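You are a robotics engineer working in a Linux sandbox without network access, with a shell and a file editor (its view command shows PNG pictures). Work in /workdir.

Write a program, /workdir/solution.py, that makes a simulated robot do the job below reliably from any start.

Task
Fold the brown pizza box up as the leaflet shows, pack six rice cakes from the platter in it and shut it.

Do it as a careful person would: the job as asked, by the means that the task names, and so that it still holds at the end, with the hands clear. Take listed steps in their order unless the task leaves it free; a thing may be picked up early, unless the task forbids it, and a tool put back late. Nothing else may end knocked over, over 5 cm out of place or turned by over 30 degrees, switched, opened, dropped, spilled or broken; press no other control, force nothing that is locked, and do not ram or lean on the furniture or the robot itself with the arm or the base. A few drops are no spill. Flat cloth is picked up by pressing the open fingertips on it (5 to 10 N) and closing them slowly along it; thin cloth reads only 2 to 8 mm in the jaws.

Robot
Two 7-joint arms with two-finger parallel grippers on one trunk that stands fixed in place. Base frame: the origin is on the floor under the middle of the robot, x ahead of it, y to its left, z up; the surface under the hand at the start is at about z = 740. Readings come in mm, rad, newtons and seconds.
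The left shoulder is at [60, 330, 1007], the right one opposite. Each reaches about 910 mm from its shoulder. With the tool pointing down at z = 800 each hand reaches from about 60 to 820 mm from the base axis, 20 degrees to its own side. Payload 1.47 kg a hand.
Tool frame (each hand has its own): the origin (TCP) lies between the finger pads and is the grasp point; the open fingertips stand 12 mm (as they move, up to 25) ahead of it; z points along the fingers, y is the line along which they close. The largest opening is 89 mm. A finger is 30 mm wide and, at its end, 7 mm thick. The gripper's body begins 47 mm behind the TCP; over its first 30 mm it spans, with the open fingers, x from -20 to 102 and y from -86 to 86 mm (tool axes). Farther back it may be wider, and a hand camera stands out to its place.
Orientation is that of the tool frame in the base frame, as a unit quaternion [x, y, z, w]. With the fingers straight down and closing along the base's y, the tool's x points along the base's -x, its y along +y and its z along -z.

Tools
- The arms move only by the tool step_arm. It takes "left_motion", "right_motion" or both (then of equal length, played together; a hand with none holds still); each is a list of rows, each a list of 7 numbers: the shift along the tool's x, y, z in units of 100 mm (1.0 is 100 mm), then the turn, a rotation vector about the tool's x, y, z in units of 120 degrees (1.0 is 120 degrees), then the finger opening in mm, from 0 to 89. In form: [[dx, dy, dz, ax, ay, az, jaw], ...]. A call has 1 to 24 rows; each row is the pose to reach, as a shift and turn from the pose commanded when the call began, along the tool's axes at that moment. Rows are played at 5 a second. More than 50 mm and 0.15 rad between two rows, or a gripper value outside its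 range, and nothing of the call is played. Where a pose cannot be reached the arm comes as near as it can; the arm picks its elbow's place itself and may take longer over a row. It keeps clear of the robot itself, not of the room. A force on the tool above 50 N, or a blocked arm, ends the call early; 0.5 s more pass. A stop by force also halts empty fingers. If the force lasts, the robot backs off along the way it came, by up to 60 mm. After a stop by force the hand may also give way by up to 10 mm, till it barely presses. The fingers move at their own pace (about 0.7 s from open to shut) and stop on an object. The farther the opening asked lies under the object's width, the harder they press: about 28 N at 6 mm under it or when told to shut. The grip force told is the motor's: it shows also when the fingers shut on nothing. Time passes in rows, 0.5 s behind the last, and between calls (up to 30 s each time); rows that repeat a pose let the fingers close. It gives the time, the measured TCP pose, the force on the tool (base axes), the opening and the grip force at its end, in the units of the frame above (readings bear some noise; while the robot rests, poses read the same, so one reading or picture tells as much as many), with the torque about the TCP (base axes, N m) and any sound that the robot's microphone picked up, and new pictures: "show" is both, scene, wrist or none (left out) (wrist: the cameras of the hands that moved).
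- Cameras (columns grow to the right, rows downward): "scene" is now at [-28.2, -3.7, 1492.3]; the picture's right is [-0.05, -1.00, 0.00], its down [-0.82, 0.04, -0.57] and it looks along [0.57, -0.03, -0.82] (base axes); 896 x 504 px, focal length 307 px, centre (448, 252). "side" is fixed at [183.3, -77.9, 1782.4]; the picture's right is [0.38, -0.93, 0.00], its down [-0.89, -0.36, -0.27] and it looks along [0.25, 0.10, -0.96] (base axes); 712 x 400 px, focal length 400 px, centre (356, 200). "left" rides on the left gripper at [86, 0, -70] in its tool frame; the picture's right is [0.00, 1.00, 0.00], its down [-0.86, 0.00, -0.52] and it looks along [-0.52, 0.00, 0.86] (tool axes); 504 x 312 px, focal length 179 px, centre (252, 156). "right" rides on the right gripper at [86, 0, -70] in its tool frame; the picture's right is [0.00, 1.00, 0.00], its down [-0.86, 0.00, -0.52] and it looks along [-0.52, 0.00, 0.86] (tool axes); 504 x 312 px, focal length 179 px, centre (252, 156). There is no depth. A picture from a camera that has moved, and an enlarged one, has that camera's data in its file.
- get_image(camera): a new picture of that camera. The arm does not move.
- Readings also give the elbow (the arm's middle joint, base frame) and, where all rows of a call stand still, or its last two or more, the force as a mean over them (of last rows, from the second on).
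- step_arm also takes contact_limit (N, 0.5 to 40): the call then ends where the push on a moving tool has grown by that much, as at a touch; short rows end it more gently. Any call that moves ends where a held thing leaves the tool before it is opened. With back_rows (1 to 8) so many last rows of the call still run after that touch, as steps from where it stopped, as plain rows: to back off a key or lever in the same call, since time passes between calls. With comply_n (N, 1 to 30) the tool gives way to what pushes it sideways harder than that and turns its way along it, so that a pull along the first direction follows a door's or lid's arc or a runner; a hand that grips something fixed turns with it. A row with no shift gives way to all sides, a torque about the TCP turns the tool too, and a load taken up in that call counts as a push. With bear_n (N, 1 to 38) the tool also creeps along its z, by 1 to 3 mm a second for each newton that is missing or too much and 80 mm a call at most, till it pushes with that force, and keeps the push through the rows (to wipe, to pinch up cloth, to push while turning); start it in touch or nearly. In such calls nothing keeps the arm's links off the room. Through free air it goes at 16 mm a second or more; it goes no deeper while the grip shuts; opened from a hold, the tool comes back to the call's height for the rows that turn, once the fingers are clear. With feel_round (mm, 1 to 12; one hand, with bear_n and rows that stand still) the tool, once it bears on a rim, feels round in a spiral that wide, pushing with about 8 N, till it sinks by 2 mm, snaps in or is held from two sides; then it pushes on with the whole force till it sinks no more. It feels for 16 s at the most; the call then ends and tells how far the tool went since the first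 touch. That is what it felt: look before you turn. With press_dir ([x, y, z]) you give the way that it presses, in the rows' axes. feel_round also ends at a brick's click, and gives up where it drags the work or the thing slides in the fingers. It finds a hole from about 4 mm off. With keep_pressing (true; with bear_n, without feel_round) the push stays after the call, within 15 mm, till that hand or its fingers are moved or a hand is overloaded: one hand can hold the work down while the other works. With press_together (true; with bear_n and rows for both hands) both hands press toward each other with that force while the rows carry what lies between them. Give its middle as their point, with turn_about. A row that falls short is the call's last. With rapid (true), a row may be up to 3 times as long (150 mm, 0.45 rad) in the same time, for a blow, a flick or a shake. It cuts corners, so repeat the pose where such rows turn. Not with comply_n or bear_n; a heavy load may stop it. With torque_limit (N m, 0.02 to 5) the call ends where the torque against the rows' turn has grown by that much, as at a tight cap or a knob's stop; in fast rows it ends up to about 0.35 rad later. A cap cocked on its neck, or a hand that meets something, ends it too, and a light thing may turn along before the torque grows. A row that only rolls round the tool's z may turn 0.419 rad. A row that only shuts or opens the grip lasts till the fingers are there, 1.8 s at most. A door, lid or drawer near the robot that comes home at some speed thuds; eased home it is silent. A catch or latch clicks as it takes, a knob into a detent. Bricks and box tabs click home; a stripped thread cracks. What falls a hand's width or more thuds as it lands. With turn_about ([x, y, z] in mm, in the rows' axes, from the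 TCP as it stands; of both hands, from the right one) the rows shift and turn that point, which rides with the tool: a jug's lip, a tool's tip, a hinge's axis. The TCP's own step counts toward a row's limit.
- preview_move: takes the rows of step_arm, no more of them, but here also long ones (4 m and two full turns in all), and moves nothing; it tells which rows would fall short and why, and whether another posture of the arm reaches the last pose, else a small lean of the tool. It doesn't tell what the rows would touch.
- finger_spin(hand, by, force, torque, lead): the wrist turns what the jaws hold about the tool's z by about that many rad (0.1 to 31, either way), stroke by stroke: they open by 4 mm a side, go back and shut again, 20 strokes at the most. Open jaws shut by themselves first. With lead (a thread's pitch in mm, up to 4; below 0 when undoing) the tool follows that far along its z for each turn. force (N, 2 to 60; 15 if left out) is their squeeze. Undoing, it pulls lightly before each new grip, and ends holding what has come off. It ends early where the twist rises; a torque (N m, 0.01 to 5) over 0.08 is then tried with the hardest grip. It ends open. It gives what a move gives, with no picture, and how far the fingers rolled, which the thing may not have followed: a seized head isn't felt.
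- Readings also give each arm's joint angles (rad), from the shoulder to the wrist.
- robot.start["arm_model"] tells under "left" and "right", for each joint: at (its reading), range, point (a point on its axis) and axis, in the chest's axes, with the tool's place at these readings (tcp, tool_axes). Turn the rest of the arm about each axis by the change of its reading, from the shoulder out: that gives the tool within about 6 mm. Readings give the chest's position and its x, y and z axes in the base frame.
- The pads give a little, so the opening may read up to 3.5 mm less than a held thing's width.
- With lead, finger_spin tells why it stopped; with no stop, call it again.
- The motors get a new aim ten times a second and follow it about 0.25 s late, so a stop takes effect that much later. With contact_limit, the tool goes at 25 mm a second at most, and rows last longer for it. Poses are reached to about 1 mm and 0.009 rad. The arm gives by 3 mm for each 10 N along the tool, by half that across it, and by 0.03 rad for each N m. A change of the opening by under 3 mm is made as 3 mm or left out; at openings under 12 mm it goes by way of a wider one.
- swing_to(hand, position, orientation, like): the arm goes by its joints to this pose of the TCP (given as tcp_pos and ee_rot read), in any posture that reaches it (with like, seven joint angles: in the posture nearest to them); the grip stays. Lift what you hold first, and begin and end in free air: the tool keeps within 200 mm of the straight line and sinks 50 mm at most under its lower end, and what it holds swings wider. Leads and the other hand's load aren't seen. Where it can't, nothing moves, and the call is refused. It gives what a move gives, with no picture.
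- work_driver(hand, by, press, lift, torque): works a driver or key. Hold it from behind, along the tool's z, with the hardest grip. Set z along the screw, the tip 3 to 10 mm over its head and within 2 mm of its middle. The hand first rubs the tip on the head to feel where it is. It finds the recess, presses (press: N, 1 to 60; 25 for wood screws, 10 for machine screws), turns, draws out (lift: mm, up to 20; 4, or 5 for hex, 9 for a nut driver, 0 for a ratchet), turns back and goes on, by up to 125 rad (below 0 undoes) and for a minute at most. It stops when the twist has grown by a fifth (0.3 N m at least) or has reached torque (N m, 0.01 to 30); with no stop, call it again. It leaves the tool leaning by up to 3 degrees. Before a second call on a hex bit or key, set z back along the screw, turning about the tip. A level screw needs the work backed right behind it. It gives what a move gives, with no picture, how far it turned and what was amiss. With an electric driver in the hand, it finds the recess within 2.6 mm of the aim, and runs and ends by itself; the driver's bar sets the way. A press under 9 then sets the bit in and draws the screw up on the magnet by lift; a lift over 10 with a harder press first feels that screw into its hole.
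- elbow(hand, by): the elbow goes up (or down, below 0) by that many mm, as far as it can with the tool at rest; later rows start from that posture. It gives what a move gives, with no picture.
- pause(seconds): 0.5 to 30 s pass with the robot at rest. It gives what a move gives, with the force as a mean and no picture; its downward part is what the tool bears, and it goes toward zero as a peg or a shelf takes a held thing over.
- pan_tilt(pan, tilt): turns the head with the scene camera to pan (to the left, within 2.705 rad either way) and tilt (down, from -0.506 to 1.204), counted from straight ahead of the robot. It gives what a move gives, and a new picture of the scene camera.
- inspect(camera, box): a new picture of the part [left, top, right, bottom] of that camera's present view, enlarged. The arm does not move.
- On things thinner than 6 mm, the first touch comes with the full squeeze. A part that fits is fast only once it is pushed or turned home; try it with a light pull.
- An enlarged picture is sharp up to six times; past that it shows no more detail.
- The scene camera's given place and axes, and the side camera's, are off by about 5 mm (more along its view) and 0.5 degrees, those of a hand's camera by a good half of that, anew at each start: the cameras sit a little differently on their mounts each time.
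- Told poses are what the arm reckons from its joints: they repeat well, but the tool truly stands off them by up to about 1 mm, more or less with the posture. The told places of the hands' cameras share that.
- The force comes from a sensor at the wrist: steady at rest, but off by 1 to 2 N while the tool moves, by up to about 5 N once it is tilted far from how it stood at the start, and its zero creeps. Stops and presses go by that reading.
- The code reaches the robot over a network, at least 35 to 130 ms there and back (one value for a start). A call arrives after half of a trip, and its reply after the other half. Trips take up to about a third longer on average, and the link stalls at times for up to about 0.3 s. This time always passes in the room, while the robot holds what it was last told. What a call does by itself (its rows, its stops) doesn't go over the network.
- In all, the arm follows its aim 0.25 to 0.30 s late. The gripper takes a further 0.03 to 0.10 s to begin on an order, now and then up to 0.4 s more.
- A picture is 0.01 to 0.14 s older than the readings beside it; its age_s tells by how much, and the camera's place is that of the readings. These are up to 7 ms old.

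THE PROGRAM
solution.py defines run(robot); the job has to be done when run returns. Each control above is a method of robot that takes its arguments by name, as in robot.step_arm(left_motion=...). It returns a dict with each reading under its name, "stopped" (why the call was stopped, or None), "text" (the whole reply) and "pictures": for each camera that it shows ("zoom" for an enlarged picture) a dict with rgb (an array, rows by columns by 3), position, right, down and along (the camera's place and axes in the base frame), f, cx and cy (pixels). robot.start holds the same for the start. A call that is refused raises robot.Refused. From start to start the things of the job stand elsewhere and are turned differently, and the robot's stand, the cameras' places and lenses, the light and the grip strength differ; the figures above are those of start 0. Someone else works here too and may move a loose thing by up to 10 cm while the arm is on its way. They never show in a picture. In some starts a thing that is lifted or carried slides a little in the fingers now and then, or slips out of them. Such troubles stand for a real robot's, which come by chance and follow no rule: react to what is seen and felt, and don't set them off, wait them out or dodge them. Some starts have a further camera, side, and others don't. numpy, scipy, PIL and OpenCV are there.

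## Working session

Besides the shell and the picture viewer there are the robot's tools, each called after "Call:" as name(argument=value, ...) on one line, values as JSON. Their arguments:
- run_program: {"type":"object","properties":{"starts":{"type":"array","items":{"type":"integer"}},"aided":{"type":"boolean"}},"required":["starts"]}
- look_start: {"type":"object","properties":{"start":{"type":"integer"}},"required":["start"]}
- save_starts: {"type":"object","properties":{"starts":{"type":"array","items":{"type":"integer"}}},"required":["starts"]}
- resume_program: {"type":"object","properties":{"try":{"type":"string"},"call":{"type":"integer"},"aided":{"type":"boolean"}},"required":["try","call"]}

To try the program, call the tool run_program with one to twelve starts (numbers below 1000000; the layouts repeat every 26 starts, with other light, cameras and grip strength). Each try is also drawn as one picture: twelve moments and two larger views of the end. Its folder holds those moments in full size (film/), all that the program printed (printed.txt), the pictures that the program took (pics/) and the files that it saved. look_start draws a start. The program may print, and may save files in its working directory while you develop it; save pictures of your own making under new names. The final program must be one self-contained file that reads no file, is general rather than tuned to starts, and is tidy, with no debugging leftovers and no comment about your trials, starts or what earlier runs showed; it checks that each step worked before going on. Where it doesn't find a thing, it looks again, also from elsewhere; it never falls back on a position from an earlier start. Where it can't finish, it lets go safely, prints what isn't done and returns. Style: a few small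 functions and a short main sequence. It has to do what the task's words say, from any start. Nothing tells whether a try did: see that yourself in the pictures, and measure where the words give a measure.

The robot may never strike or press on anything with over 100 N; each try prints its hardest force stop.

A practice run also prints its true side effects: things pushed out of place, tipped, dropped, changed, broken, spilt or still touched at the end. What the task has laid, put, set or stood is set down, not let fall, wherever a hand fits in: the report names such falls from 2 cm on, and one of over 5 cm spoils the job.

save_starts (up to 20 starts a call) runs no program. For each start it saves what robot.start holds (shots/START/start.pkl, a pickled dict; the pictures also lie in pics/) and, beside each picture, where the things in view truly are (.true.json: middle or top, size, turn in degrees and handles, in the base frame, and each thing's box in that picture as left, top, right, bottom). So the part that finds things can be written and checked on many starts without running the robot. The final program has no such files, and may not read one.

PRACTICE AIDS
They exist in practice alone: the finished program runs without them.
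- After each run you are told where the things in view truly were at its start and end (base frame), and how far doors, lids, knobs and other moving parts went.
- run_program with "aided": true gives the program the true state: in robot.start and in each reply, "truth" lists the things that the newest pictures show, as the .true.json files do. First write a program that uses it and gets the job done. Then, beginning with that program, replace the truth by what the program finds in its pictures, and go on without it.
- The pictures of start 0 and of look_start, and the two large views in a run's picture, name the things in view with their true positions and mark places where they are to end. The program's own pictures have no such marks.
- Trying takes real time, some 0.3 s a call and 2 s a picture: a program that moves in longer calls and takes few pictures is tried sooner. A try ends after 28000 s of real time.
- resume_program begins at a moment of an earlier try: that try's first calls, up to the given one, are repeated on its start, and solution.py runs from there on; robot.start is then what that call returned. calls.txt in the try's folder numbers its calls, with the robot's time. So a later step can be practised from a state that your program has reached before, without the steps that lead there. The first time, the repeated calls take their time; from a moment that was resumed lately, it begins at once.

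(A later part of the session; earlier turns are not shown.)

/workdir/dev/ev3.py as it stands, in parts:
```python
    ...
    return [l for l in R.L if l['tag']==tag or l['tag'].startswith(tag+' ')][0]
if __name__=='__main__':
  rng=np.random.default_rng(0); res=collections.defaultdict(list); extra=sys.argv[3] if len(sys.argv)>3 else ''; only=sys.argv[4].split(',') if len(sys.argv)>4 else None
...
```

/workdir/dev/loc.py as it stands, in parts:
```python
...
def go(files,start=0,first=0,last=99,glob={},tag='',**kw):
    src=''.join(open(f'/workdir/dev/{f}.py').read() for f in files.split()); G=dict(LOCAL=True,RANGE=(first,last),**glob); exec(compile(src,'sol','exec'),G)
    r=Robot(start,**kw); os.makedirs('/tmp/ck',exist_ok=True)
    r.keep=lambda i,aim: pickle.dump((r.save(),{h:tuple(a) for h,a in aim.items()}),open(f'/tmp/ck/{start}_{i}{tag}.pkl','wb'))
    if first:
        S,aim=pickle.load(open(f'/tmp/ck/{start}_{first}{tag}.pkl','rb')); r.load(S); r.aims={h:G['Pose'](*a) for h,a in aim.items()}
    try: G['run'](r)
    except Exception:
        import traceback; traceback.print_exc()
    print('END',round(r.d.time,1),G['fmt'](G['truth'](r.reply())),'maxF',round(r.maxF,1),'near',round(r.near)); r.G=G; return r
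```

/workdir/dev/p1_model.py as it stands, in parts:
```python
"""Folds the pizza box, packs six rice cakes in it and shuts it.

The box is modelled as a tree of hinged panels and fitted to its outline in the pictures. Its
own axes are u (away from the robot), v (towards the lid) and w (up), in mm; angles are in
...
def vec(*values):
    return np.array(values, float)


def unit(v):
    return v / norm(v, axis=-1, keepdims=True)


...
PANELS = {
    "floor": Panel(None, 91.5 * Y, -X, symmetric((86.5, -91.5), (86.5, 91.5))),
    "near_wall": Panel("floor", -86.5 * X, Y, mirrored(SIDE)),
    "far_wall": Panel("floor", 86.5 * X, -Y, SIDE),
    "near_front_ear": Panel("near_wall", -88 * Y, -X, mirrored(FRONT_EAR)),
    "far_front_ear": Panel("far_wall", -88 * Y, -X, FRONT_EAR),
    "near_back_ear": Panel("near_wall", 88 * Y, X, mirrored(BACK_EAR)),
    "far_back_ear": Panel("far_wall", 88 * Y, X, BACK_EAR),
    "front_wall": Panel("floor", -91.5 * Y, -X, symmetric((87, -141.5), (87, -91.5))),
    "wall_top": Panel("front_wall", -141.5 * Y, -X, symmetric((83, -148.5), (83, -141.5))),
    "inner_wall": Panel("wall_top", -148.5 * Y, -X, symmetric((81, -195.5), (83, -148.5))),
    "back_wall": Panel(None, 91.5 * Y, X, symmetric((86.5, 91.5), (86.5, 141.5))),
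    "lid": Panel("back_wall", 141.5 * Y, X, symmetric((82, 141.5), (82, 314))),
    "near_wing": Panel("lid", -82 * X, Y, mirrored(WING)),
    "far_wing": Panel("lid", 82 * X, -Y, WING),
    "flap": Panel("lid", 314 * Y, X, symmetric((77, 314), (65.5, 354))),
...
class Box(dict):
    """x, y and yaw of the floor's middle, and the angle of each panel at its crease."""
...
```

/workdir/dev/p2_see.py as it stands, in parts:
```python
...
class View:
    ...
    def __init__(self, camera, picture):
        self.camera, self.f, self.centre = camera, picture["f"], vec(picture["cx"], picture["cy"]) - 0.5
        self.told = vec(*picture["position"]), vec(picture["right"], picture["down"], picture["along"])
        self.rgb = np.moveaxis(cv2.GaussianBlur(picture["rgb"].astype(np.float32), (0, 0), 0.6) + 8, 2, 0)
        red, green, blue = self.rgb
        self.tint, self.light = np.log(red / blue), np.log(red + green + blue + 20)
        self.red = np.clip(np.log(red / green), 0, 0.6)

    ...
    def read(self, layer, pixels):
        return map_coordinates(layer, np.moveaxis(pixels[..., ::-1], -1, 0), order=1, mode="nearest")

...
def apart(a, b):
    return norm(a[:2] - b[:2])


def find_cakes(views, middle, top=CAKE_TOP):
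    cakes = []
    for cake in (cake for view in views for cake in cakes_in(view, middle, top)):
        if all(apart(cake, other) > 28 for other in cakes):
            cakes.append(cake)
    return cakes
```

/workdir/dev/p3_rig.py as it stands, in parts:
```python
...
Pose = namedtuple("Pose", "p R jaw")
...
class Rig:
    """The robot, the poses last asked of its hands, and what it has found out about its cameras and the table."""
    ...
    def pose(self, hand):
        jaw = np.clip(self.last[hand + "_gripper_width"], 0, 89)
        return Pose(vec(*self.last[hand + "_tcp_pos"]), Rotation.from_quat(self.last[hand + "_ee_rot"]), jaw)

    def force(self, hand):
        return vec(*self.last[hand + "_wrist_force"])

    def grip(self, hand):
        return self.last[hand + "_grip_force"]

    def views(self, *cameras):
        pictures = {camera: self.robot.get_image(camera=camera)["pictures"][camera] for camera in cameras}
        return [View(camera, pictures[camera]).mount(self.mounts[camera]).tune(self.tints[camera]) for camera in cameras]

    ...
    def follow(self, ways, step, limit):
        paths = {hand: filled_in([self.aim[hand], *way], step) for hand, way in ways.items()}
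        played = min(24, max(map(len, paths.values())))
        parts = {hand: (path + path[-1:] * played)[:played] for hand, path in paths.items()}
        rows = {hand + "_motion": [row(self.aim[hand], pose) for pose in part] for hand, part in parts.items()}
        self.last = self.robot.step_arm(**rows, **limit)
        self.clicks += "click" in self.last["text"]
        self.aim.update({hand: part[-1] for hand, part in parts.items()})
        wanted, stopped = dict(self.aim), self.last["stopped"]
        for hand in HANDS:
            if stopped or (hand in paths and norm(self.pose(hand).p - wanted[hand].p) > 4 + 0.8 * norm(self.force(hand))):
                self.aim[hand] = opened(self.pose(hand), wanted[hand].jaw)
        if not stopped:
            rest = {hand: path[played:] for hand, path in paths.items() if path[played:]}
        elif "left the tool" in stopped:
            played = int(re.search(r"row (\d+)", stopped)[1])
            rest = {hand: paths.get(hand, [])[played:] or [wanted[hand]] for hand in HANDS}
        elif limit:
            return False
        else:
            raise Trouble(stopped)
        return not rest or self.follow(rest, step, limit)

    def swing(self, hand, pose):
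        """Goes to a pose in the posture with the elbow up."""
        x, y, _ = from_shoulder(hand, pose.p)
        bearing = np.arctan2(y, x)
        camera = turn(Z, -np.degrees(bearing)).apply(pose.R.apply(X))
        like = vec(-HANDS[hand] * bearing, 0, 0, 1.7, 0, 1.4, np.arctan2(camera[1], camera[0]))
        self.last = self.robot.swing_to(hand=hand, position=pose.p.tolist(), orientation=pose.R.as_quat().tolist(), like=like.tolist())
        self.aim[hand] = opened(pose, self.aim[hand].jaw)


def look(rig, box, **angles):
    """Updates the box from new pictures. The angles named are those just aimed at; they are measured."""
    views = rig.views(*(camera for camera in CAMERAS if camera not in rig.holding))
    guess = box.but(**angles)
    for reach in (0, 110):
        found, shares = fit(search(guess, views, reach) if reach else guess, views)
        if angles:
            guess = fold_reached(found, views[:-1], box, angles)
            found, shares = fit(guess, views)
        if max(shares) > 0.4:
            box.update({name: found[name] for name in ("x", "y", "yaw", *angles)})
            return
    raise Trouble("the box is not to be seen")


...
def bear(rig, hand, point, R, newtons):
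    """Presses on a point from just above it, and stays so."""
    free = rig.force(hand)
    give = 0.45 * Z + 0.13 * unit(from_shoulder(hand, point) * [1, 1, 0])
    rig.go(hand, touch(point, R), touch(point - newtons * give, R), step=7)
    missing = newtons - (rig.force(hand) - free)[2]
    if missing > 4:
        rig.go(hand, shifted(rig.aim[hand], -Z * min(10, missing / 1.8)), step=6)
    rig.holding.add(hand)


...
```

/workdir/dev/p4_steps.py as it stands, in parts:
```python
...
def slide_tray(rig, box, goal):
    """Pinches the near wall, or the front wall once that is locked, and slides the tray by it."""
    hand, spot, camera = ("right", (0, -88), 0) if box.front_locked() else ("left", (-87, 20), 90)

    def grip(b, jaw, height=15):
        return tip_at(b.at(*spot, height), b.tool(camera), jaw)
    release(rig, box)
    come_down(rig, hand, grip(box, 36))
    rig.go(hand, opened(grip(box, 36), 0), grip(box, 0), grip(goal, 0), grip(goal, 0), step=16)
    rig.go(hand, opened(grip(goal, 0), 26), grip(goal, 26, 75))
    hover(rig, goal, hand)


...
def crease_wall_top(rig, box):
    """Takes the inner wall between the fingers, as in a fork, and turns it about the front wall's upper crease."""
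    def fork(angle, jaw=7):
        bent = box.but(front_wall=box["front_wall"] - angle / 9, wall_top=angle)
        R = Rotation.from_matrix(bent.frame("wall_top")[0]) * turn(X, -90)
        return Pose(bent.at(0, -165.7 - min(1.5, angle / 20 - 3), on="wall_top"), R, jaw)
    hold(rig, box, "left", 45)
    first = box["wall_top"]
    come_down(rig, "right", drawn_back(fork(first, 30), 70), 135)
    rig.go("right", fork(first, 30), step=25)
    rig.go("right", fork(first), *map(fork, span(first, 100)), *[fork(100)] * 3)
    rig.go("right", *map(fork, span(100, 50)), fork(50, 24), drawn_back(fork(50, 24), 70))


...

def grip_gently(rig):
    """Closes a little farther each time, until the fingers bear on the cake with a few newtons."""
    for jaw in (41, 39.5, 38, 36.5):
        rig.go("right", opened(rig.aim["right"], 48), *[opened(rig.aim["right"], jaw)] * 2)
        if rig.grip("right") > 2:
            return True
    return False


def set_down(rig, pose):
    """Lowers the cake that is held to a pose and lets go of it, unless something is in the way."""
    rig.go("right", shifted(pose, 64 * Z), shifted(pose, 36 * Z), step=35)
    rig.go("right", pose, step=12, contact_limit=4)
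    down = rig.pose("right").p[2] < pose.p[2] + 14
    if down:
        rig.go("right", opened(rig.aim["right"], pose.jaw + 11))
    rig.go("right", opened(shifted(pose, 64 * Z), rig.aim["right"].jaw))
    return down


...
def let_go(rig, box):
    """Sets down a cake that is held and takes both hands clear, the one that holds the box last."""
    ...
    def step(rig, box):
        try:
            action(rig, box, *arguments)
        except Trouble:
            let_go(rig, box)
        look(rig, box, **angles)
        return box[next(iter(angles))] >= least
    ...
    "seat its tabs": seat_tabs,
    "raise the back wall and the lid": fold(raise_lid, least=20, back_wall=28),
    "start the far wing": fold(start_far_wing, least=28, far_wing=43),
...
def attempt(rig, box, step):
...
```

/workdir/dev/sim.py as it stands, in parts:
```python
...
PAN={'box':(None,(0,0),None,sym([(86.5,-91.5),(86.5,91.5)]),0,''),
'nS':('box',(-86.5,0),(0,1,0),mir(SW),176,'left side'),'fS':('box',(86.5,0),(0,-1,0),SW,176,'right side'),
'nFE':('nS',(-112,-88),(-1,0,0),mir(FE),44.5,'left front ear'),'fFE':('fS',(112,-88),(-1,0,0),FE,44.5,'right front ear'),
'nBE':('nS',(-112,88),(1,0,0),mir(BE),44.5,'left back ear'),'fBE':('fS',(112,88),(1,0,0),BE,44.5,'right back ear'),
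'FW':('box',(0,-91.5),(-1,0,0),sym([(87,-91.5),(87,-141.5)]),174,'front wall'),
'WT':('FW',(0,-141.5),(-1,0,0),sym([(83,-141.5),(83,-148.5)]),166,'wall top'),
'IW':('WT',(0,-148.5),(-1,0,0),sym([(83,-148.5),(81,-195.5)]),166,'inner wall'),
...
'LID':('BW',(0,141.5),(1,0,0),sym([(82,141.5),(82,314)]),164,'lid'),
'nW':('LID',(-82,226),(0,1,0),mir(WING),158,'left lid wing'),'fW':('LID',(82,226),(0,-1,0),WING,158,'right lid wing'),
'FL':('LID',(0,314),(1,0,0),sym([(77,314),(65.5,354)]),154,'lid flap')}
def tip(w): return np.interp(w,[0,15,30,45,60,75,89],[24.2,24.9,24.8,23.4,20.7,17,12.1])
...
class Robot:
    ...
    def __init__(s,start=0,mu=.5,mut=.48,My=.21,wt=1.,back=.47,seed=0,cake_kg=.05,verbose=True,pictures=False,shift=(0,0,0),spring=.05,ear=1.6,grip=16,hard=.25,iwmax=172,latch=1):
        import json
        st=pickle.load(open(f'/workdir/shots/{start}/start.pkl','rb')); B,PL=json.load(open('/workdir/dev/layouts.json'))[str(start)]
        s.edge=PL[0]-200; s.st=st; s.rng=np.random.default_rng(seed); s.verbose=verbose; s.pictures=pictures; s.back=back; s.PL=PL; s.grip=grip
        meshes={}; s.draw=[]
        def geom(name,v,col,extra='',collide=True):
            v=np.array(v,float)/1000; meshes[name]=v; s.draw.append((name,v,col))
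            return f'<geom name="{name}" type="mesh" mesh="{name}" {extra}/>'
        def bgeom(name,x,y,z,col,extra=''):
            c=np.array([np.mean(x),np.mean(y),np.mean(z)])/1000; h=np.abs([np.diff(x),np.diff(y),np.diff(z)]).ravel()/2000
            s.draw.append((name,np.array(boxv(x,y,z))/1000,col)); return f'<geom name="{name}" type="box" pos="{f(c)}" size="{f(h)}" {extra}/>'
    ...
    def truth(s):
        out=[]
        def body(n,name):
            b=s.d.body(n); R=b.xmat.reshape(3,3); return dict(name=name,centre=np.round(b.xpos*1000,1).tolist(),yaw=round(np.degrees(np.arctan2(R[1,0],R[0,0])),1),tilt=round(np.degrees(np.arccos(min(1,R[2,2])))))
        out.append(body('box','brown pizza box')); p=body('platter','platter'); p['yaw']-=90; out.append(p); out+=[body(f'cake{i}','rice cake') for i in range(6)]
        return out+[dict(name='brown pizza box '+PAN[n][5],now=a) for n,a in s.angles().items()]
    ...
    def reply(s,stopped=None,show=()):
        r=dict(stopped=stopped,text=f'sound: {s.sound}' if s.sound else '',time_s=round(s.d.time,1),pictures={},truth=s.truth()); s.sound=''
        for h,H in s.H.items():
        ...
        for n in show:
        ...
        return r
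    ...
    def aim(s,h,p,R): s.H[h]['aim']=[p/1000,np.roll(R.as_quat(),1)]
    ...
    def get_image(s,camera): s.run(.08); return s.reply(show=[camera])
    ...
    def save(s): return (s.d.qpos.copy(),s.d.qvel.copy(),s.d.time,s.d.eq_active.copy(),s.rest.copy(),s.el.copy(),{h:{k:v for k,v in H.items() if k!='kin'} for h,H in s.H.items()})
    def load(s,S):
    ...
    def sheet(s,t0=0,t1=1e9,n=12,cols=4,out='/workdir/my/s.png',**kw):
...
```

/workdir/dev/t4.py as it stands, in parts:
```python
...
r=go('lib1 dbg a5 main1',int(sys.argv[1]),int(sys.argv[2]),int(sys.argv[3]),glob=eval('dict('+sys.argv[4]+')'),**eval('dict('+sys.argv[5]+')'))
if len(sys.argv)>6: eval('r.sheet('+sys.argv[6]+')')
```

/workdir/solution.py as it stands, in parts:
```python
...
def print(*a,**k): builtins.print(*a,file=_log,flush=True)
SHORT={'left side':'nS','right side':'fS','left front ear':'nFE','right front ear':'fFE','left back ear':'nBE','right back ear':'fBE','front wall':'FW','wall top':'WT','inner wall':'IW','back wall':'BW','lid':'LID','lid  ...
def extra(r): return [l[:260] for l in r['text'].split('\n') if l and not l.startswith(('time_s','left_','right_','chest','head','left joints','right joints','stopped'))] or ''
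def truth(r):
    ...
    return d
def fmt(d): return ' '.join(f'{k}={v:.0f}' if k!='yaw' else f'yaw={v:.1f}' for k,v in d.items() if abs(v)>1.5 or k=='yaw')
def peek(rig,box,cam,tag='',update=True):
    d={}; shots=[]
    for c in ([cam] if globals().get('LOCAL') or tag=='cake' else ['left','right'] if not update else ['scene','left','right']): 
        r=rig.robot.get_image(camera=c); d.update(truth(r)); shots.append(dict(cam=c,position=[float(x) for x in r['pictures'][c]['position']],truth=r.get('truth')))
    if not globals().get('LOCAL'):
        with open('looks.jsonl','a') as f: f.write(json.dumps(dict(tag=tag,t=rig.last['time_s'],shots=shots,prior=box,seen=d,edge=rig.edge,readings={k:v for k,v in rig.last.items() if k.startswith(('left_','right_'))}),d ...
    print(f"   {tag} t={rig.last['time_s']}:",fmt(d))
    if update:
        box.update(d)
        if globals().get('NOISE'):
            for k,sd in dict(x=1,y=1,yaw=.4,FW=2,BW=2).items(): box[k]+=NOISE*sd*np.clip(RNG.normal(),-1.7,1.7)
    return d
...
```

```bash
cd /workdir/dev; cat > dbg2.py <<'EOF'


# ================================================================ development only
import builtins, json, traceback, time as _time
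np.set_printoptions(precision=1, suppress=True, linewidth=200)
LOCAL = globals().get('LOCAL')
_log = None if LOCAL else open('log.txt', 'w')
def log(*a): builtins.print(*a, file=_log, flush=True)
def keep(name, **d):
    if not LOCAL:
        with open(name, 'a') as f: f.write(json.dumps(d, default=lambda o: o.tolist() if hasattr(o, 'tolist') else list(o)) + '\n')
NAMES = {'left side': 'near_wall', 'right side': 'far_wall', 'left front ear': 'near_front_ear', 'right front ear': 'far_front_ear', 'left back ear': 'near_back_ear', 'right back ear': 'far_back_ear', 'front wall': 'front_wall', 'wall top': 'wall_top', 'inner wall': 'inner_wall', 'back wall': 'back_wall', 'lid': 'lid', 'lid flap': 'flap', 'left lid wing': 'near_wing', 'right lid wing': 'far_wing'}
def short(k): return ''.join(w[0] for w in k.split('_')).upper().replace('NW', 'N' + k[-4:]).replace('FW', 'F' + k[-4:] if k[1] == 'a' else 'FW') if '_' in k else k
def extra(r): return [l[:200] for l in r['text'].split('\n') if l and not l.startswith(('time_s', 'left_', 'right_', 'chest', 'head', 'left joints', 'right joints', 'stopped'))] or ''
def truth(r):
    d = {}
    for t in r.get('truth') or []:
        if t['name'] == 'brown pizza box': d.update(x=t['centre'][0], y=t['centre'][1] - 91.5 * (1 - np.cos(np.radians(t['tilt']))), yaw=t['yaw'], floor=t['tilt'])
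        elif t['name'].startswith('brown') and 'now' in t: d[NAMES[t['name'][16:]]] = t['now']
    return d
def fmt(d): return ' '.join(f'{short(k)}={v:.0f}' if k != 'yaw' else f'yaw={v:.1f}' for k, v in d.items() if abs(v) > 1.5 or k == 'yaw')
class Spy:
    def __init__(s, robot): s.r, s.n, s.t, s.seen, s.shots, s.start, s.Refused, s.cakes = robot, 0, 0, {}, [], robot.start, robot.Refused, []
    def __getattr__(s, name):
        def call(**kw):
            s.n += 1
            try: r = getattr(s.r, name)(**kw)
            except s.Refused as e: log('   REFUSED', s.n, name, str(e)[:200]); raise
            s.t = r.get('time_s', s.t)
            if name == 'get_image':
                s.seen.update(truth(r)); s.shots.append(dict(cam=kw['camera'], call=s.n, position=[float(x) for x in r['pictures'][kw['camera']]['position']]))
                s.cakes = [t for t in r.get('truth') or [] if t['name'] == 'rice cake']
            elif r['stopped'] or extra(r) and name != 'swing_to': log(f'   #{s.n} t={s.t}', str(r['stopped'])[:110], extra(r))
            if name == 'step_arm':
                keep('moves.jsonl', n=s.n, t=s.t, rows={k[0]: len(v) for k, v in kw.items() if k.endswith('motion')}, stopped=r['stopped'], **{k: v for k, v in r.items() if k.startswith(('left_', 'right_'))})
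            return r
        return call
SPY, _shares = None, []
def wrap(name):
    def deco(f):
        old = globals()[name]; globals()[name] = lambda *a, **k: f(old, *a, **k)
    return deco
@wrap('fit')
def _(old, *a):
    r = old(*a); _shares.append(r[1]); return r
@wrap('look')
def _(old, rig, box, **angles):
    prior = dict(box); SPY.seen, SPY.shots = {}, []; _shares.clear(); t0 = _time.process_time()
    try: old(rig, box, **angles)
    finally:
        T = SPY.seen
        log(f'  look #{SPY.n} t={SPY.t} cpu={_time.process_time() - t0:.1f}', fmt({k: box[k] for k in ('x', 'y', 'yaw', *angles)}), 'sh', np.array2string(np.array(_shares[-1]), precision=2), 'SEARCHED' * (len(_shares) > 1 + bool(angles)),
            *(['| err', np.array([box[k] - T[k] for k in ('x', 'y', 'yaw')])] if 'x' in T else []), *(['| true', fmt({k: v for k, v in T.items() if k in angles or abs(v - box[k]) > 7 and k in PANELS})] if T else []))
        keep('looks.jsonl', n=SPY.n, t=SPY.t, prior=prior, angles=angles, found=dict(box), shots=SPY.shots, truth=T, tints=rig.tints, mounts=rig.mounts, shares=_shares[-1])
@wrap('find_cakes')
def _(old, views, *a):
    r = old(views, *a); T = [vec(*t['centre'][:2], t['yaw']) for t in SPY.cakes]
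    def err(c):
        t = min(T, key=lambda t: apart(t, c)); return f'({c[0]-t[0]:.1f},{c[1]-t[1]:.1f},{(c[2]-t[2]+45)%90-45:.0f})'
    log(f'    cakes #{SPY.n}', len(r), ' '.join(f'{c[0]:.0f},{c[1]:.0f}' + (err(c) if T else f',{c[2]:.0f}') for c in r)); return r
@wrap('grip_gently')
def _(old, rig):
    r = old(rig); log('    grip', r, rig.aim['right'].jaw, rig.pose('right').jaw, rig.grip('right')); return r
@wrap('set_down')
def _(old, rig, pose):
    g = rig.grip('right'); r = old(rig, pose); log('    set', r, g); return r
@wrap('bear')
def _(old, rig, hand, *a):
    f = rig.force(hand); old(rig, hand, *a); log('    bear', hand, rig.force(hand) - f)
@wrap('let_go')
def _(old, rig, box):
    log('  LET GO', traceback.format_exc(limit=-4)[-500:].replace('\n', ' ')); old(rig, box)
@wrap('bring')
def _(old, rig, box, shove, **place):
    log('    bring', fmt(place)); old(rig, box, shove, **place)
def _step(i, name, step):
    def f(rig, box):
        log(f'== {i} {name} #{SPY.n} t={SPY.t}')
        state = dict(i=i, n=SPY.n, box=dict(box), aim={h: (a.p.tolist(), a.R.as_quat().tolist(), float(a.jaw)) for h, a in rig.aim.items()}, **{k: v for k, v in vars(rig).items() if k not in ('robot', 'last', 'aim')})
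        keep('states.jsonl', **state)
        if LOCAL: SPY.r.keep(i, state)
        if i > globals().get('LAST', 99): raise SystemExit
        ok = step(rig, box)
        if i == 0: log('  ', fmt(box), 'edge', rig.edge, 'sh', np.array2string(np.array(_shares[-1]), precision=2), 'true', fmt(SPY.seen))
        if not ok: log('  FAILED CHECK', name)
        return ok
    return f
STEPS = {name: _step(i, name, step) for i, (name, step) in enumerate(STEPS.items())}
@wrap('run')
def _(old, robot):
    global SPY, STEPS, Rig, Box
    SPY = Spy(robot); S = globals().get('STATE')
    try:
        if S:
            SPY.n = S['n']; rig, box = Rig(SPY), Box(S['box'])
            rig.aim = {h: Pose(vec(*p), Rotation.from_quat(q), j) for h, (p, q, j) in S['aim'].items()}
            for k, v in S.items():
                if k in vars(rig) and k != 'aim': setattr(rig, k, v)
            rig.holding, rig.mounts, rig.platter, rig.packed = set(S['holding']), {k: vec(*v) for k, v in S['mounts'].items()}, [vec(*c) for c in S['platter']], [tuple(p) for p in S['packed']]
            for name in list(STEPS)[S['i']:]:
                if not attempt(rig, box, STEPS[name]): let_go(rig, box); log('GAVE UP', name); break
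        else: old(SPY)
    except SystemExit: pass
    except Exception: log(traceback.format_exc()); raise
    log('END', SPY.t, 'calls', SPY.n)
EOF
cat > mk.sh <<'EOF'
#!/bin/bash
cd /workdir/dev; cat p1_model.py <(echo) p2_see.py <(echo) p3_rig.py <(echo) p4_steps.py | cat -s > /dev/null; cat p1_model.py p2_see.py p3_rig.py p4_steps.py > final.py
if [ "$1" = dbg ]; then cat final.py dbg2.py > ../solution.py; elif [ "$1" = final ]; then cp final.py ../solution.py; fi; wc -l final.py
EOF
chmod +x mk.sh
cat > l2.py <<'EOF'
import sys,time,pickle,os; sys.path.insert(0,'/workdir/dev')
from sim import Robot
def go(start=0,first=0,last=99,tag='',sub=(),**kw):
    src=''.join(open(f'/workdir/dev/{f}.py').read() for f in 'p1_model p2_see p3_rig p4_steps dbg2'.split()).replace('0.13 * unit(from_sh','0 * unit(from_sh')
    for a,b in sub: assert a in src,a; src=src.replace(a,b)
    G=dict(LOCAL=True,LAST=last); open('/tmp/sol_l.py','w').write(src); exec(compile(src,'/tmp/sol_l.py','exec'),G)
    r=Robot(start,**dict(dict(pictures=True,iwmax=112),**kw)); os.makedirs('/tmp/ck',exist_ok=True)
    r.keep=lambda i,st: pickle.dump((r.save(),st),open(f'/tmp/ck/f{start}_{i}{tag}.pkl','wb')) if i>first or not first else None
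    if first:
        S,G['STATE']=pickle.load(open(f'/tmp/ck/f{start}_{first}{tag}.pkl','rb')); r.load(S)
    try: G['run'](r)
    except Exception: pass
    print('END',round(r.d.time,1),G['fmt'](G['truth'](r.reply())),'maxF',round(r.maxF,1),'near',round(r.near)); r.G=G; return r
if __name__=='__main__':
    r=go(int(sys.argv[1]),int(sys.argv[2]),int(sys.argv[3]),**eval('dict('+(sys.argv[4] if len(sys.argv)>4 else '')+')'))
    if len(sys.argv)>5: eval('r.sheet('+sys.argv[5]+')')
EOF
export OMP_NUM_THREADS=1; time python l2.py 1 0 99 2>&1 | cut -c1-230
```

```text
== 0 find the box and the cakes #0 t=0
    cakes #8 6 525,-167(0.2,1.4,-1) 526,-240(1.2,2.4,-5) 600,-241(0.2,1.4,2) 600,-167(0.2,1.4,2) 674,-242(-0.8,0.4,5) 675,-168(0.2,0.4,-0)
   x=600 y=115 yaw=0.0 edge 397.969726834129 sh [0.86 0.87 0.96 0.91 0.88 0.86] true x=600 y=116 yaw=0.0
== 1 bring the blank to the table's edge #8 t=6.3
    bring x=446 yaw=0.0
  look #16 t=15.7 cpu=0.5 x=450 y=117 yaw=-0.4 sh [0.96 0.95 0.96]  | err [-0.5 -0.6  0. ] | true 
== 2 start the far side wall #16 t=15.7
    bear left [ 0.   0.3 24. ]
  look #28 t=33.4 cpu=1.4 x=453 y=116 yaw=0.2 Fwall=20 sh [0.96 0.95 0.95]  | err [-0.4 -0.1 -0. ] | true Fwall=19
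== 3 fold the near side wall #28 t=33.4
    bear left [-0.   1.  27.4]
  look #32 t=36.9 cpu=0.4 x=453 y=116 yaw=0.1 sh [0.74 0.79]  | err [-0.3 -0.4 -0.1] | true 
  look #40 t=56.8 cpu=1.7 x=456 y=116 yaw=0.3 Nwall=2 sh [0.71 0.55]  | err [-0.3 -0.5  0. ] | true Nwall=80
  FAILED CHECK fold the near side wall
== 3 fold the near side wall #40 t=56.8
  look #48 t=76.8 cpu=1.7 x=458 y=116 yaw=0.5 Nwall=2 sh [0.67 0.54]  | err [-0.2 -0.5 -0. ] | true Nwall=81
  FAILED CHECK fold the near side wall
== 3 fold the near side wall #48 t=76.8
  look #56 t=96.8 cpu=2.4 x=460 y=116 yaw=0.6 sh [0.71 0.55]  | err [-0.2 -0.6 -0. ] | true Nwall=81
  FAILED CHECK fold the near side wall
  LET GO NoneType: None 
Not done: fold the near side wall; fold the far side wall; fold the far back ear; fold the near back ear; fold the far front ear; fold the near front ear; raise the front wall; crease the front wall's top; roll the inner wall in; 
END 102.0 calls 60
END 102.0 x=461 y=116 yaw=0.6 Nwall=81 Fwall=19 maxF 28.5 near 24
real	0m34.886s
user	0m34.530s
sys	0m0.152s
```

```bash
cd /workdir/dev; cat > /tmp/t.py <<'EOF'
import sys; sys.path.insert(0,'/workdir/dev')
from l2 import *
import numpy as np
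from PIL import Image
r=go(1,4-1,2) if 0 else None
r=go(1,3,3,sub=[('for _ in range(3):\n        try','for _ in range(1):\n        try'),("if not attempt(rig, box, STEPS[name]): let_go(rig, box);","if not attempt(rig, box, STEPS[name]):")])
ims=[r.get_image(c)['pictures'][c]['rgb'] for c in ('left','right')]
Image.fromarray(np.hstack(ims)).resize((1512,468)).save('/workdir/my/s.png')
EOF
OMP_NUM_THREADS=1 python /tmp/t.py | cut -c1-200
```

```text
== 3 fold the near side wall #48 t=0
  [sim 92.8] hands 0 mm apart: leftk1 rightcam
  look #56 t=96.8 cpu=1.6 x=460 y=116 yaw=0.6 sh [0.71 0.55]  | err [-0.2 -0.6 -0. ] | true Nwall=81
  FAILED CHECK fold the near side wall
GAVE UP fold the near side wall
END 96.8 calls 56
END 96.8 x=461 y=116 yaw=0.6 Nwall=81 Fwall=19 maxF 28.5 near 0
```

View /workdir/my/s.png

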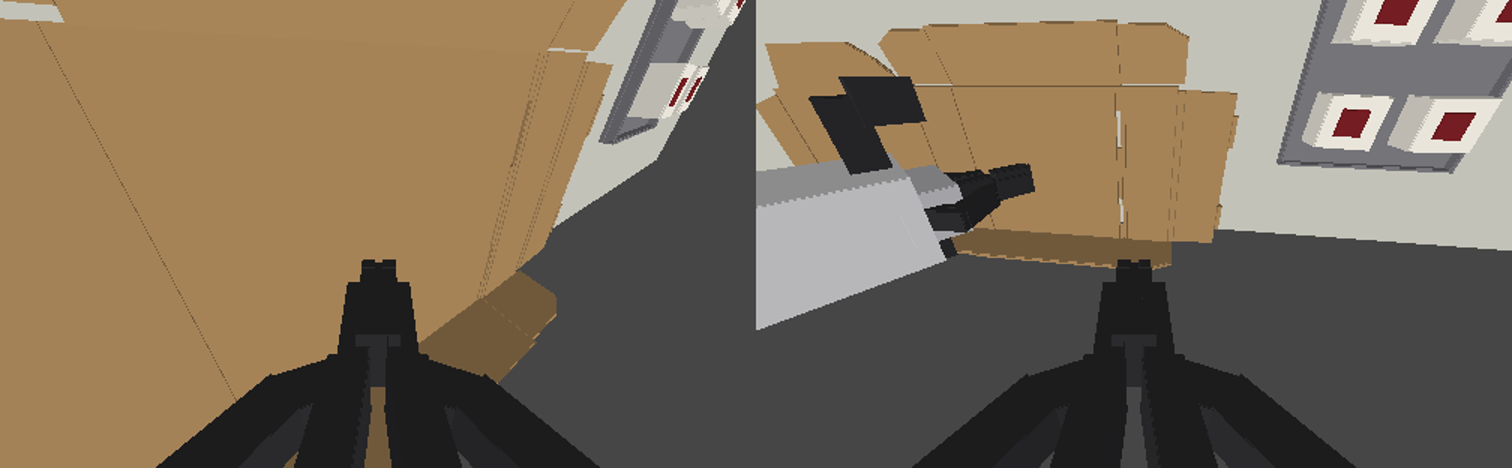

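```bash
cd /workdir/dev; cat data.py ev4.py ev4.sh ev5.py; ls ../runs | tail -30; ls ../runs/025_start0 ../runs/025_start1 2>/dev/null | head -20; ls ../runs/025_start1/pics | head -8; du -sh ../runs; df -h /workdir | tail -1
```

```text
"""Recorded looks with a filled-in true state."""
import pickle,os,glob,json,numpy as np
from looks import looks
from tools import load
NAMES='nS fS nFE fFE nBE fBE FW WT IW BW LID nW fW FL'.split()
def run(name):
    c=f'/tmp/data_{name}.pkl'
    if os.path.exists(c): return pickle.load(open(c,'rb'))
    L=looks(name); st={k:0. for k in NAMES}; out=[]
    for l in L:
        st=dict(st,**l['seen']); 
        out.append(dict(tag=l['tag'],t=l['t'],true=st,seen=l['seen'],prior=l['prior'],edge=l['edge'],files={s['cam']:s['file'] for s in l['shots']},readings=l['readings'],things=[t for s in l['shots'] for t in s['truth']]))
    d=dict(name=name,looks=out,start={c:f'/workdir/runs/{name}/pics/000_{c}.png' for c in('scene','left','right')})
    pickle.dump(d,open(c,'wb')); return d
RUNS=sorted(os.path.basename(p) for p in glob.glob('/workdir/runs/02[45]_*'))
# support curves for chosen stage/camera/panel, on the fitted pose
from ev3 import *
N={t:n for t,n,_,_ in NOM}
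CASES=[('== 1','l','fS'),('== 2','l','fS'),('== 2','l','nS'),('== 3','r','nS'),('== 3','r','fS'),('== 4','l','fS'),('== 4','l','fBE'),('== 5','l','fBE'),('ear0','l','fBE'),('ear0','l','nBE'),('ear1','l','nBE'),('ear2','r','fFE'),('ear2','r','nFE'),('ear3','r','nFE'),('held','r','nFE'),('== 6','r','nFE'),('== 6','r','FW'),('== 7','r','FW'),('== 7','r','WT'),('== 8','r','WT'),('== 9','lr','FW'),('== 10','l','BW'),('== 11','l','BW'),('== 11','ls','fW'),('== 12','ls','fW'),('== 13','l','fW'),('== 14','l','fW'),('== 14','l','nW'),('== 15','l','nW'),('== 15','lr','FL'),('== 16','lr','FL'),('== 19','lr','LID')]
N.update(ear0=dict(N['== 4'],fBE=90),ear1=N['== 5'],ear2=dict(N['== 5'],fFE=90),ear3=N['== 6'])
out=collections.defaultdict(list)
for n in RUNS[int(sys.argv[1])::4]:
    R=Run(n); R.calibrate()
    for tag,cams,name in CASES:
        try: l=pick(R,tag) if tag[:3]!='ear' else [l for l in R.L if l['tag']=='ear'][int(tag[3])]
        except IndexError: continue
        T=tbox(l); vs=R.views(l,[c for c in CAMERAS if c[0] in cams]); nom=N[tag]
        b,q=fit(Box(nom,x=T['x'],y=T['y'],yaw=T['yaw']),vs,dict(x=8,y=8,yaw=3,**{k:4 for k in nom if abs(nom[k])>3}),reaches=(7,3))
        out[tag,cams,name].append((scan(b,vs,name),T[name]))
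pickle.dump((CASES,dict(out)),open(f'/tmp/ev4_{sys.argv[1]}.pkl','wb'))
export OMP_NUM_THREADS=1; (python3 ev4.py 0 & python3 ev4.py 1; wait); python3 - <<'F'
import pickle,numpy as np
(C,a),(_,b)=[pickle.load(open(f'/tmp/ev4_{i}.pkl','rb')) for i in(0,1)]
for c in C:
    v=np.array(a.get(c,[])+b.get(c,[])); print(c,'true',np.median(v[:,1]).round(),':',' '.join(f'{x:.0f}'+(f'({y:.0f})' if abs(y-np.median(v[:,1]))>15 else '') for x,y in v))
F
from pv import *
E=[];Ein=[]
for n in RUNS[int(sys.argv[1])::2]:
    R=Run(n); R.calibrate(); miss=fp=tot=0; t0=time.time(); k=0; aim=[]
    for l in R.L:
        if l['tag'] not in('before','cake','== 18 pack'): continue
        v=R.view('right',l['files']['right']); T=np.array([t['centre']+[t['yaw']] for t in l['things'] if t['name']=='rice cake']); k+=1
        tcp=l['readings']['right_tcp_pos']; F=find_cakes(v,tcp)
        if not len(T): continue
        for c in F:
            d=np.hypot(*(T[:,:2]-c[:2]).T); t=T[d.argmin()]
            if d.min()>5:
                if T[:,2].max()<765: fp+=1; print('  fp',n,l['t'],c,d.min().round())
                continue
            e=[*(c[:2]-t[:2]),(c[2]-t[3]+45)%90-45]; E.append(e)
            if np.hypot(*(t[:2]-tcp[:2]))<5: Ein.append(e)
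        for t in T:
            if t[2]<765 and v.shows(np.array([[t[0],t[1],772.]]))[0] and not any(np.hypot(*(c[:2]-t[:2]))<5 for c in F):
                if l['tag']!='cake' or (np.hypot(*(t[:2]-tcp[:2]))<5 and T[:,2].max()<765): print('  miss',n,l['tag'],l['t'],t[:2]-tcp[:2],v.pixel(np.array([t[0],t[1],772.])).round())
    if k: print(n,k,round((time.time()-t0)/k,2))
for e in(E,Ein): e=np.array(e); print(len(e),e.mean(0),e.std(0),np.abs(e).max(0))
023_start17
023_start2
023_start3
023_start4
023_start5
023_start7
024_start0
024_start1
024_start11
024_start13
024_start16
024_start17
024_start2
024_start24
024_start25
024_start4
024_start6
024_start7
025_start0
025_start10
025_start12
025_start14
025_start28
025_start37
025_start42
025_start43
025_start51
025_start7
025_start8
025_start9
../runs/025_start0:
calls.txt
film
film.png
log.txt
looks.jsonl
pics
printed.txt
solution.py
2.1G	../runs
/dev/vda        252G  3.7G   78G   5% /ls: cannot access '../runs/025_start1/pics': No such file or directory
```

```bash
cd /workdir/dev; sed -i 's/fold_reached(found, views\[:-1\], box, angles)/fold_reached(found, views, box, angles)/' p3_rig.py
python - <<'EOF'
s=open('/workdir/dev/dbg2.py').read()
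s=s.replace("""tints=rig.tints, mounts=rig.mounts, shares=_shares[-1])
""","""tints=rig.tints, mounts=rig.mounts, shares=_shares[-1])
        k = next(iter(angles), None)
        if k in T and abs(T[k] - box[k]) > 9 and globals().get('OVERRIDE'):
            log('  OVERRIDE', k); box.update({k: T[k] for k in angles if k in T})
""")
open('/workdir/dev/dbg2.py','w').write(s)
s=open('/workdir/dev/l2.py').read()
s=s.replace("G=dict(LOCAL=True,LAST=last)","G=dict(LOCAL=True,LAST=last,OVERRIDE=True)")
open('/workdir/dev/l2.py','w').write(s)
EOF
export OMP_NUM_THREADS=1; (python l2.py 0 0 99 > /tmp/l0.txt 2>&1 &) ; time python l2.py 1 0 99 2>&1 | cut -c1-200
```

```text
== 0 find the box and the cakes #0 t=0
    cakes #8 6 525,-167(0.2,1.4,-1) 526,-240(1.2,2.4,-5) 600,-241(0.2,1.4,2) 600,-167(0.2,1.4,2) 674,-242(-0.8,0.4,5) 675,-168(0.2,0.4,-0)
   x=600 y=115 yaw=0.0 edge 397.969726834129 sh [0.86 0.87 0.96 0.91 0.88 0.86] true x=600 y=116 yaw=0.0
== 1 bring the blank to the table's edge #8 t=6.3
    bring x=446 yaw=0.0
  look #16 t=15.7 cpu=0.6 x=450 y=117 yaw=-0.4 sh [0.96 0.95 0.96]  | err [-0.5 -0.6  0. ] | true 
== 2 start the far side wall #16 t=15.7
    bear left [ 0.   0.3 24. ]
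  look #28 t=33.4 cpu=2.7 x=453 y=116 yaw=0.2 Fwall=20 sh [0.96 0.95 0.95]  | err [-0.4 -0.1 -0. ] | true Fwall=19
== 3 fold the near side wall #28 t=33.4
    bear left [-0.   1.  27.4]
  look #32 t=36.9 cpu=0.7 x=453 y=116 yaw=0.1 sh [0.74 0.79]  | err [-0.3 -0.4 -0.1] | true 
  look #40 t=56.8 cpu=3.5 x=456 y=116 yaw=0.3 Nwall=79 sh [0.74 0.78]  | err [-0.5 -0.5 -0. ] | true Nwall=80
== 4 fold the far side wall #40 t=56.8
    bear right [ 0.  -0.9 27.6]
  look #45 t=62.3 cpu=0.7 x=456 y=116 yaw=0.3 sh [0.82 0.81]  | err [-0.5  0.3 -0. ] | true 
  look #53 t=81.0 cpu=2.7 x=453 y=116 yaw=1.1 Fwall=81 FFE=-12 sh [0.8  0.82]  | err [-0.5  0.3  0. ] | true Fwall=81
== 5 fold the far back ear #53 t=81.0
  look #58 t=90.6 cpu=2.3 x=453 y=115 yaw=1.2 FBE=91 sh [0.96 0.79]  | err [-0.1 -0.8 -0.2] | true FBE=91
== 6 fold the near back ear #58 t=90.6
  look #63 t=98.9 cpu=2.3 x=453 y=114 yaw=0.9 NBE=92 sh [0.95 0.67]  | err [-0.5 -0.5 -0.2] | true NBE=92
== 7 fold the far front ear #63 t=98.9
    bear left [-0.   0.9 25.3]
  look #68 t=105.9 cpu=0.5 x=453 y=114 yaw=1.1 sh [0.74 0.78]  | err [-0.4 -0.5 -0. ] | true 
  look #73 t=115.4 cpu=2.9 x=453 y=115 yaw=0.7 FFE=91 sh [1.   0.72]  | err [-0.  0.  0.] | true FFE=91
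== 8 fold the near front ear #73 t=115.4
  look #78 t=123.8 cpu=2.4 x=453 y=116 yaw=0.9 NFE=89 sh [1.   0.56]  | err [-0.6 -0.1 -0.1] | true NFE=92
== 9 raise the front wall #78 t=123.8
    bring x=443 yaw=0.0
  look #87 t=138.0 cpu=0.7 x=444 y=116 yaw=0.2 sh [0.95 0.94 0.96]  | err [-0.5  0.   0. ] | true 
    bear left [-0.   0.8 25.3]
  look #91 t=141.4 cpu=0.6 x=444 y=115 yaw=0.2 sh [0.76 0.78]  | err [-0.4 -0.4  0. ] | true 
  look #98 t=151.8 cpu=2.2 x=450 y=116 yaw=3.5 FW=43 sh [0.74 0.78]  | err [-0.3 -0.5 -0. ] | true FW=43
== 10 crease the front wall's top #98 t=151.8
  [sim 156.9] right fingers curl [0, 12]
  [sim 159.5] hands 0 mm apart: lefto1 rightbody
  [sim 159.9] right fingers curl [0, 11]
  look #104 t=162.2 cpu=1.9 x=450 y=116 yaw=3.5 WT=44 FW=39 sh [0.89 0.73]  | err [-0.4 -0.6 -0.1] | true FW=39 WT=41
== 11 roll the inner wall in #104 t=162.2
  [sim 170.3] hands 11 mm apart: leftt1 rightp0
  [sim 171.7] hands 6 mm apart: leftp1 rightt0
  [sim 174.5] hands 0 mm apart: leftt1 rightt0
  [sim 177.2] hands 20 mm apart: leftc1 rightt0
  [sim 180.2] hands 0 mm apart: leftt1 rightt0
   #112 t=180.9 None ['sound: click']
  look #119 t=187.2 cpu=4.1 x=449 y=118 yaw=3.4 FW=89 WT=81 IW=94 sh [1.   0.99 0.98]  | err [-0.8  0.  -0.1] | true Nwall=88 Fwall=88 FW=89 WT=88 IW=91
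== 12 seat its tabs #119 t=187.2
== 13 raise the back wall and the lid #119 t=187.2
    bring x=440 y=-5 yaw=2.0
  look #126 t=194.8 cpu=0.8 x=440 y=-4 yaw=1.9 sh [1.   0.98 0.98]  | err [-0.5  0.2 -0.1] | true Nwall=88 Fwall=88 WT=88
    bear right [ 0.  -0.7 25.4]
  look #130 t=198.5 cpu=0.6 x=440 y=-3 yaw=1.9 sh [0.86 0.84]  | err [-0.6  0.4 -0.1] | true Nwall=88 Fwall=88 WT=88
  look #137 t=211.5 cpu=1.9 x=440 y=-4 yaw=2.1 BW=38 sh [0.72 0.84]  | err [-0.6  0.3  0.1] | true Nwall=88 Fwall=88 WT=88 BW=33
== 14 start the far wing #137 t=211.5
  [sim 216.8] leftpalm touches FL 0.4 N
  look #144 t=222.3 cpu=2.2 x=440 y=-4 yaw=2.6 Fwing=38 sh [0.71 0.85]  | err [-0.7 -0.   0.1] | true Nwall=88 Fwall=88 WT=88 Fwing=39
== 15 fold the far wing #144 t=222.3
    bear right [ 0.  -0.5 27.3]
  look #149 t=228.1 cpu=0.6 x=440 y=-3 yaw=2.6 sh [0.67 0.79]  | err [ 0.5 -0.1  0.1] | true Nwall=88 Fwall=88 WT=88 BW=22
  look #156 t=239.7 cpu=2.2 x=441 y=-3 yaw=2.9 Fwing=91 sh [0.63 0.82]  | err [0.1 0.3 0. ] | true Nwall=88 Fwall=88 WT=88 BW=22 Fwing=93
== 16 fold the near wing #156 t=239.7
  look #164 t=252.5 cpu=2.6 x=442 y=-4 yaw=2.9 Nwing=91 sh [0.62 0.82]  | err [0.5 0.3 0.1] | true Nwall=88 Fwall=88 WT=88 BW=22 Nwing=93
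== 17 fold the flap #164 t=252.5
  look #172 t=262.9 cpu=2.2 x=442 y=-6 yaw=2.9 flap=52 sh [0.58 0.82]  | err [-0.1 -0.6 -0. ] | true Nwall=88 Fwall=88 WT=88 BW=22 flap=54
== 18 pack six rice cakes #172 t=262.9
  look #177 t=267.5 cpu=0.8 x=442 y=-6 yaw=2.9 sh [0.97 0.99 0.99]  | err [-0.6 -0.3 -0. ] | true Nwall=88 Fwall=88 WT=88
    bring x=498 yaw=0.0
  look #184 t=274.4 cpu=0.9 x=497 y=-6 yaw=0.3 sh [0.99 0.99 0.97]  | err [-0.6 -0.3  0. ] | true Nwall=88 Fwall=88 WT=88
    cakes #187 6 524,-243(-0.8,-0.8,1) 524,-169(-0.8,-0.8,0) 599,-242(-0.8,0.2,-0) 599,-169(-0.8,-0.8,1) 674,-242(-0.8,0.2,-0) 674,-169(-0.8,-0.8,-0)
    cakes #189 4 524,-169(-0.8,-0.8,1) 525,-242(0.2,0.2,0) 599,-242(-0.8,0.2,1) 599,-169(-0.8,-0.8,1)
    grip True 41 43.6 15.7
    set True 15.7
    cakes #200 6 449,29(0.2,-2.5,-1) 524,-242(-0.8,0.2,0) 599,-242(-0.8,0.2,0) 599,-169(-0.8,-0.8,1) 674,-242(-0.8,0.2,-0) 674,-169(-0.8,-0.8,-0)
    cakes #202 3 524,-243(-0.8,-0.8,-0) 599,-243(-0.8,-0.8,0) 599,-169(-0.8,-0.8,0)
    grip True 41 43.6 15.7
    set True 15.7
    cakes #213 6 449,-40(0.2,-1.5,0) 449,30(0.2,-1.5,-1) 599,-242(-0.8,0.2,0) 599,-169(-0.8,-0.8,1) 674,-242(-0.8,0.2,-0) 674,-169(-0.8,-0.8,-0)
    cakes #215 4 599,-242(-0.8,0.2,1) 599,-169(-0.8,-0.8,1) 674,-242(-0.8,0.2,-0) 674,-169(-0.8,-0.8,-0)
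    grip True 41 43.6 15.7
    set True 15.7
    cakes #226 6 449,-40(0.2,-1.5,0) 449,29(0.2,-2.5,-0) 498,30(0.2,-1.8,0) 599,-242(-0.8,0.2,0) 674,-242(-0.8,0.2,-0) 674,-169(-0.8,-0.8,-0)
    cakes #228 3 599,-243(-0.8,-0.8,0) 674,-243(-0.8,-0.8,-0) 674,-169(-0.8,-0.8,-0)
    grip True 41 43.6 15.7
    set True 15.7
    cakes #239 6 449,-40(0.2,-1.5,-0) 449,30(0.2,-1.5,-1) 498,-40(-0.1,-1.8,0) 498,30(0.2,-1.8,0) 674,-242(-0.8,0.2,-0) 674,-169(-0.8,-0.8,-0)
    cakes #241 3 502,30(4.2,-1.8,-2) 674,-169(-0.8,-0.8,-0) 675,-242(0.2,0.2,1)
    grip True 41 43.6 15.7
    set True 15.7
    cakes #252 6 449,-40(0.2,-1.5,0) 449,29(0.2,-2.5,-1) 498,-40(-0.1,-1.8,0) 498,30(0.2,-1.8,-0) 545,30(-1.4,-2.1,-0) 674,-242(-0.8,0.2,-0)
    cakes #254 2 503,-40(4.9,-1.8,-3) 674,-243(-0.8,-0.8,-1)
    grip True 41 43.6 15.7
    set True 15.7
    cakes #265 6 449,-40(0.2,-1.5,-0) 449,29(0.2,-2.5,-1) 498,-40(-0.1,-1.8,0) 498,30(0.2,-1.8,-0) 545,30(-1.4,-2.1,-0) 547,-40(0.3,-2.1,1)
    cakes #268 6 448,29(-0.8,-2.5,0) 449,-41(0.2,-2.5,1) 497,29(-0.8,-2.8,-0) 498,-40(-0.1,-1.8,-1) 546,-40(-0.7,-2.1,0) 546,29(-0.4,-3.1,-0)
  look #272 t=360.5 cpu=1.0 x=497 y=-6 yaw=0.3 sh [0.99 1.   0.98]  | err [-0.8 -0.3 -0. ] | true Nwall=88 Fwall=88 WT=88
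    cakes #274 6 449,-39(-0.0,-0.7,2) 449,30(-0.0,-1.7,0) 497,30(-1.0,-2.0,0) 498,-39(-0.3,-1.0,0) 546,-39(-0.9,-1.3,1) 546,31(-0.6,-1.3,1)
== 19 shut the lid #274 t=360.7
    bear right [ 0.  -0.3 20.5]
   #284 t=384.9 contact 
  LET GO Traceback (most recent call last):   File "/tmp/sol_l.py", line 1013, in step     action(rig, box, *arguments)     ~~~~~~^^^^^^^^^^^^^^^^^^^^^^   File "/tmp/sol_l.py", line 983, in shut     t
  [sim 387.0] rightbb touches FL 0.3 N
  [sim 387.2] rightbb touches FL 0.3 N
  look #291 t=392.6 cpu=3.0 x=497 y=5 yaw=0.3 lid=36 BW=15 sh [1.   0.99 1.  ]  | err [-0.5 -0.5  0. ] | true Nwall=88 Fwall=88 WT=88 BW=16 lid=36
  FAILED CHECK shut the lid
== 19 shut the lid #291 t=392.6
    bear right [ 0.  -0.3 20.1]
   #301 t=415.4 contact 
  LET GO Traceback (most recent call last):   File "/tmp/sol_l.py", line 1013, in step     action(rig, box, *arguments)     ~~~~~~^^^^^^^^^^^^^^^^^^^^^^   File "/tmp/sol_l.py", line 983, in shut     t
  look #308 t=423.1 cpu=3.1 x=497 y=5 yaw=0.3 lid=54 BW=36 sh [0.97 0.98 1.  ]  | err [-0.9 -0.5 -0. ] | true Nwall=88 Fwall=88 WT=89 BW=37 lid=52
  FAILED CHECK shut the lid
== 19 shut the lid #308 t=423.1
    bear right [ 0.  -0.3 20.5]
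  look #329 t=461.9 cpu=2.5 x=497 yaw=0.4 lid=95 BW=93 sh [0.58 0.78 0.77]  | err [-0.5 -0.6  0.1] | true Nwall=88 Fwall=88 WT=89 BW=15 lid=35 Nwing=103 Fwing=103
  OVERRIDE lid
  FAILED CHECK shut the lid
  LET GO NoneType: None 
Not done: shut the lid
END 466.5 calls 333
END 466.5 x=498 yaw=0.3 Nwall=88 Fwall=88 NFE=89 FFE=89 NBE=93 FBE=93 FW=89 WT=89 IW=91 BW=15 lid=35 Nwing=103 Fwing=103 flap=54 maxF 41.1 near 0
real	2m50.256s
user	2m48.574s
sys	0m0.414s
```

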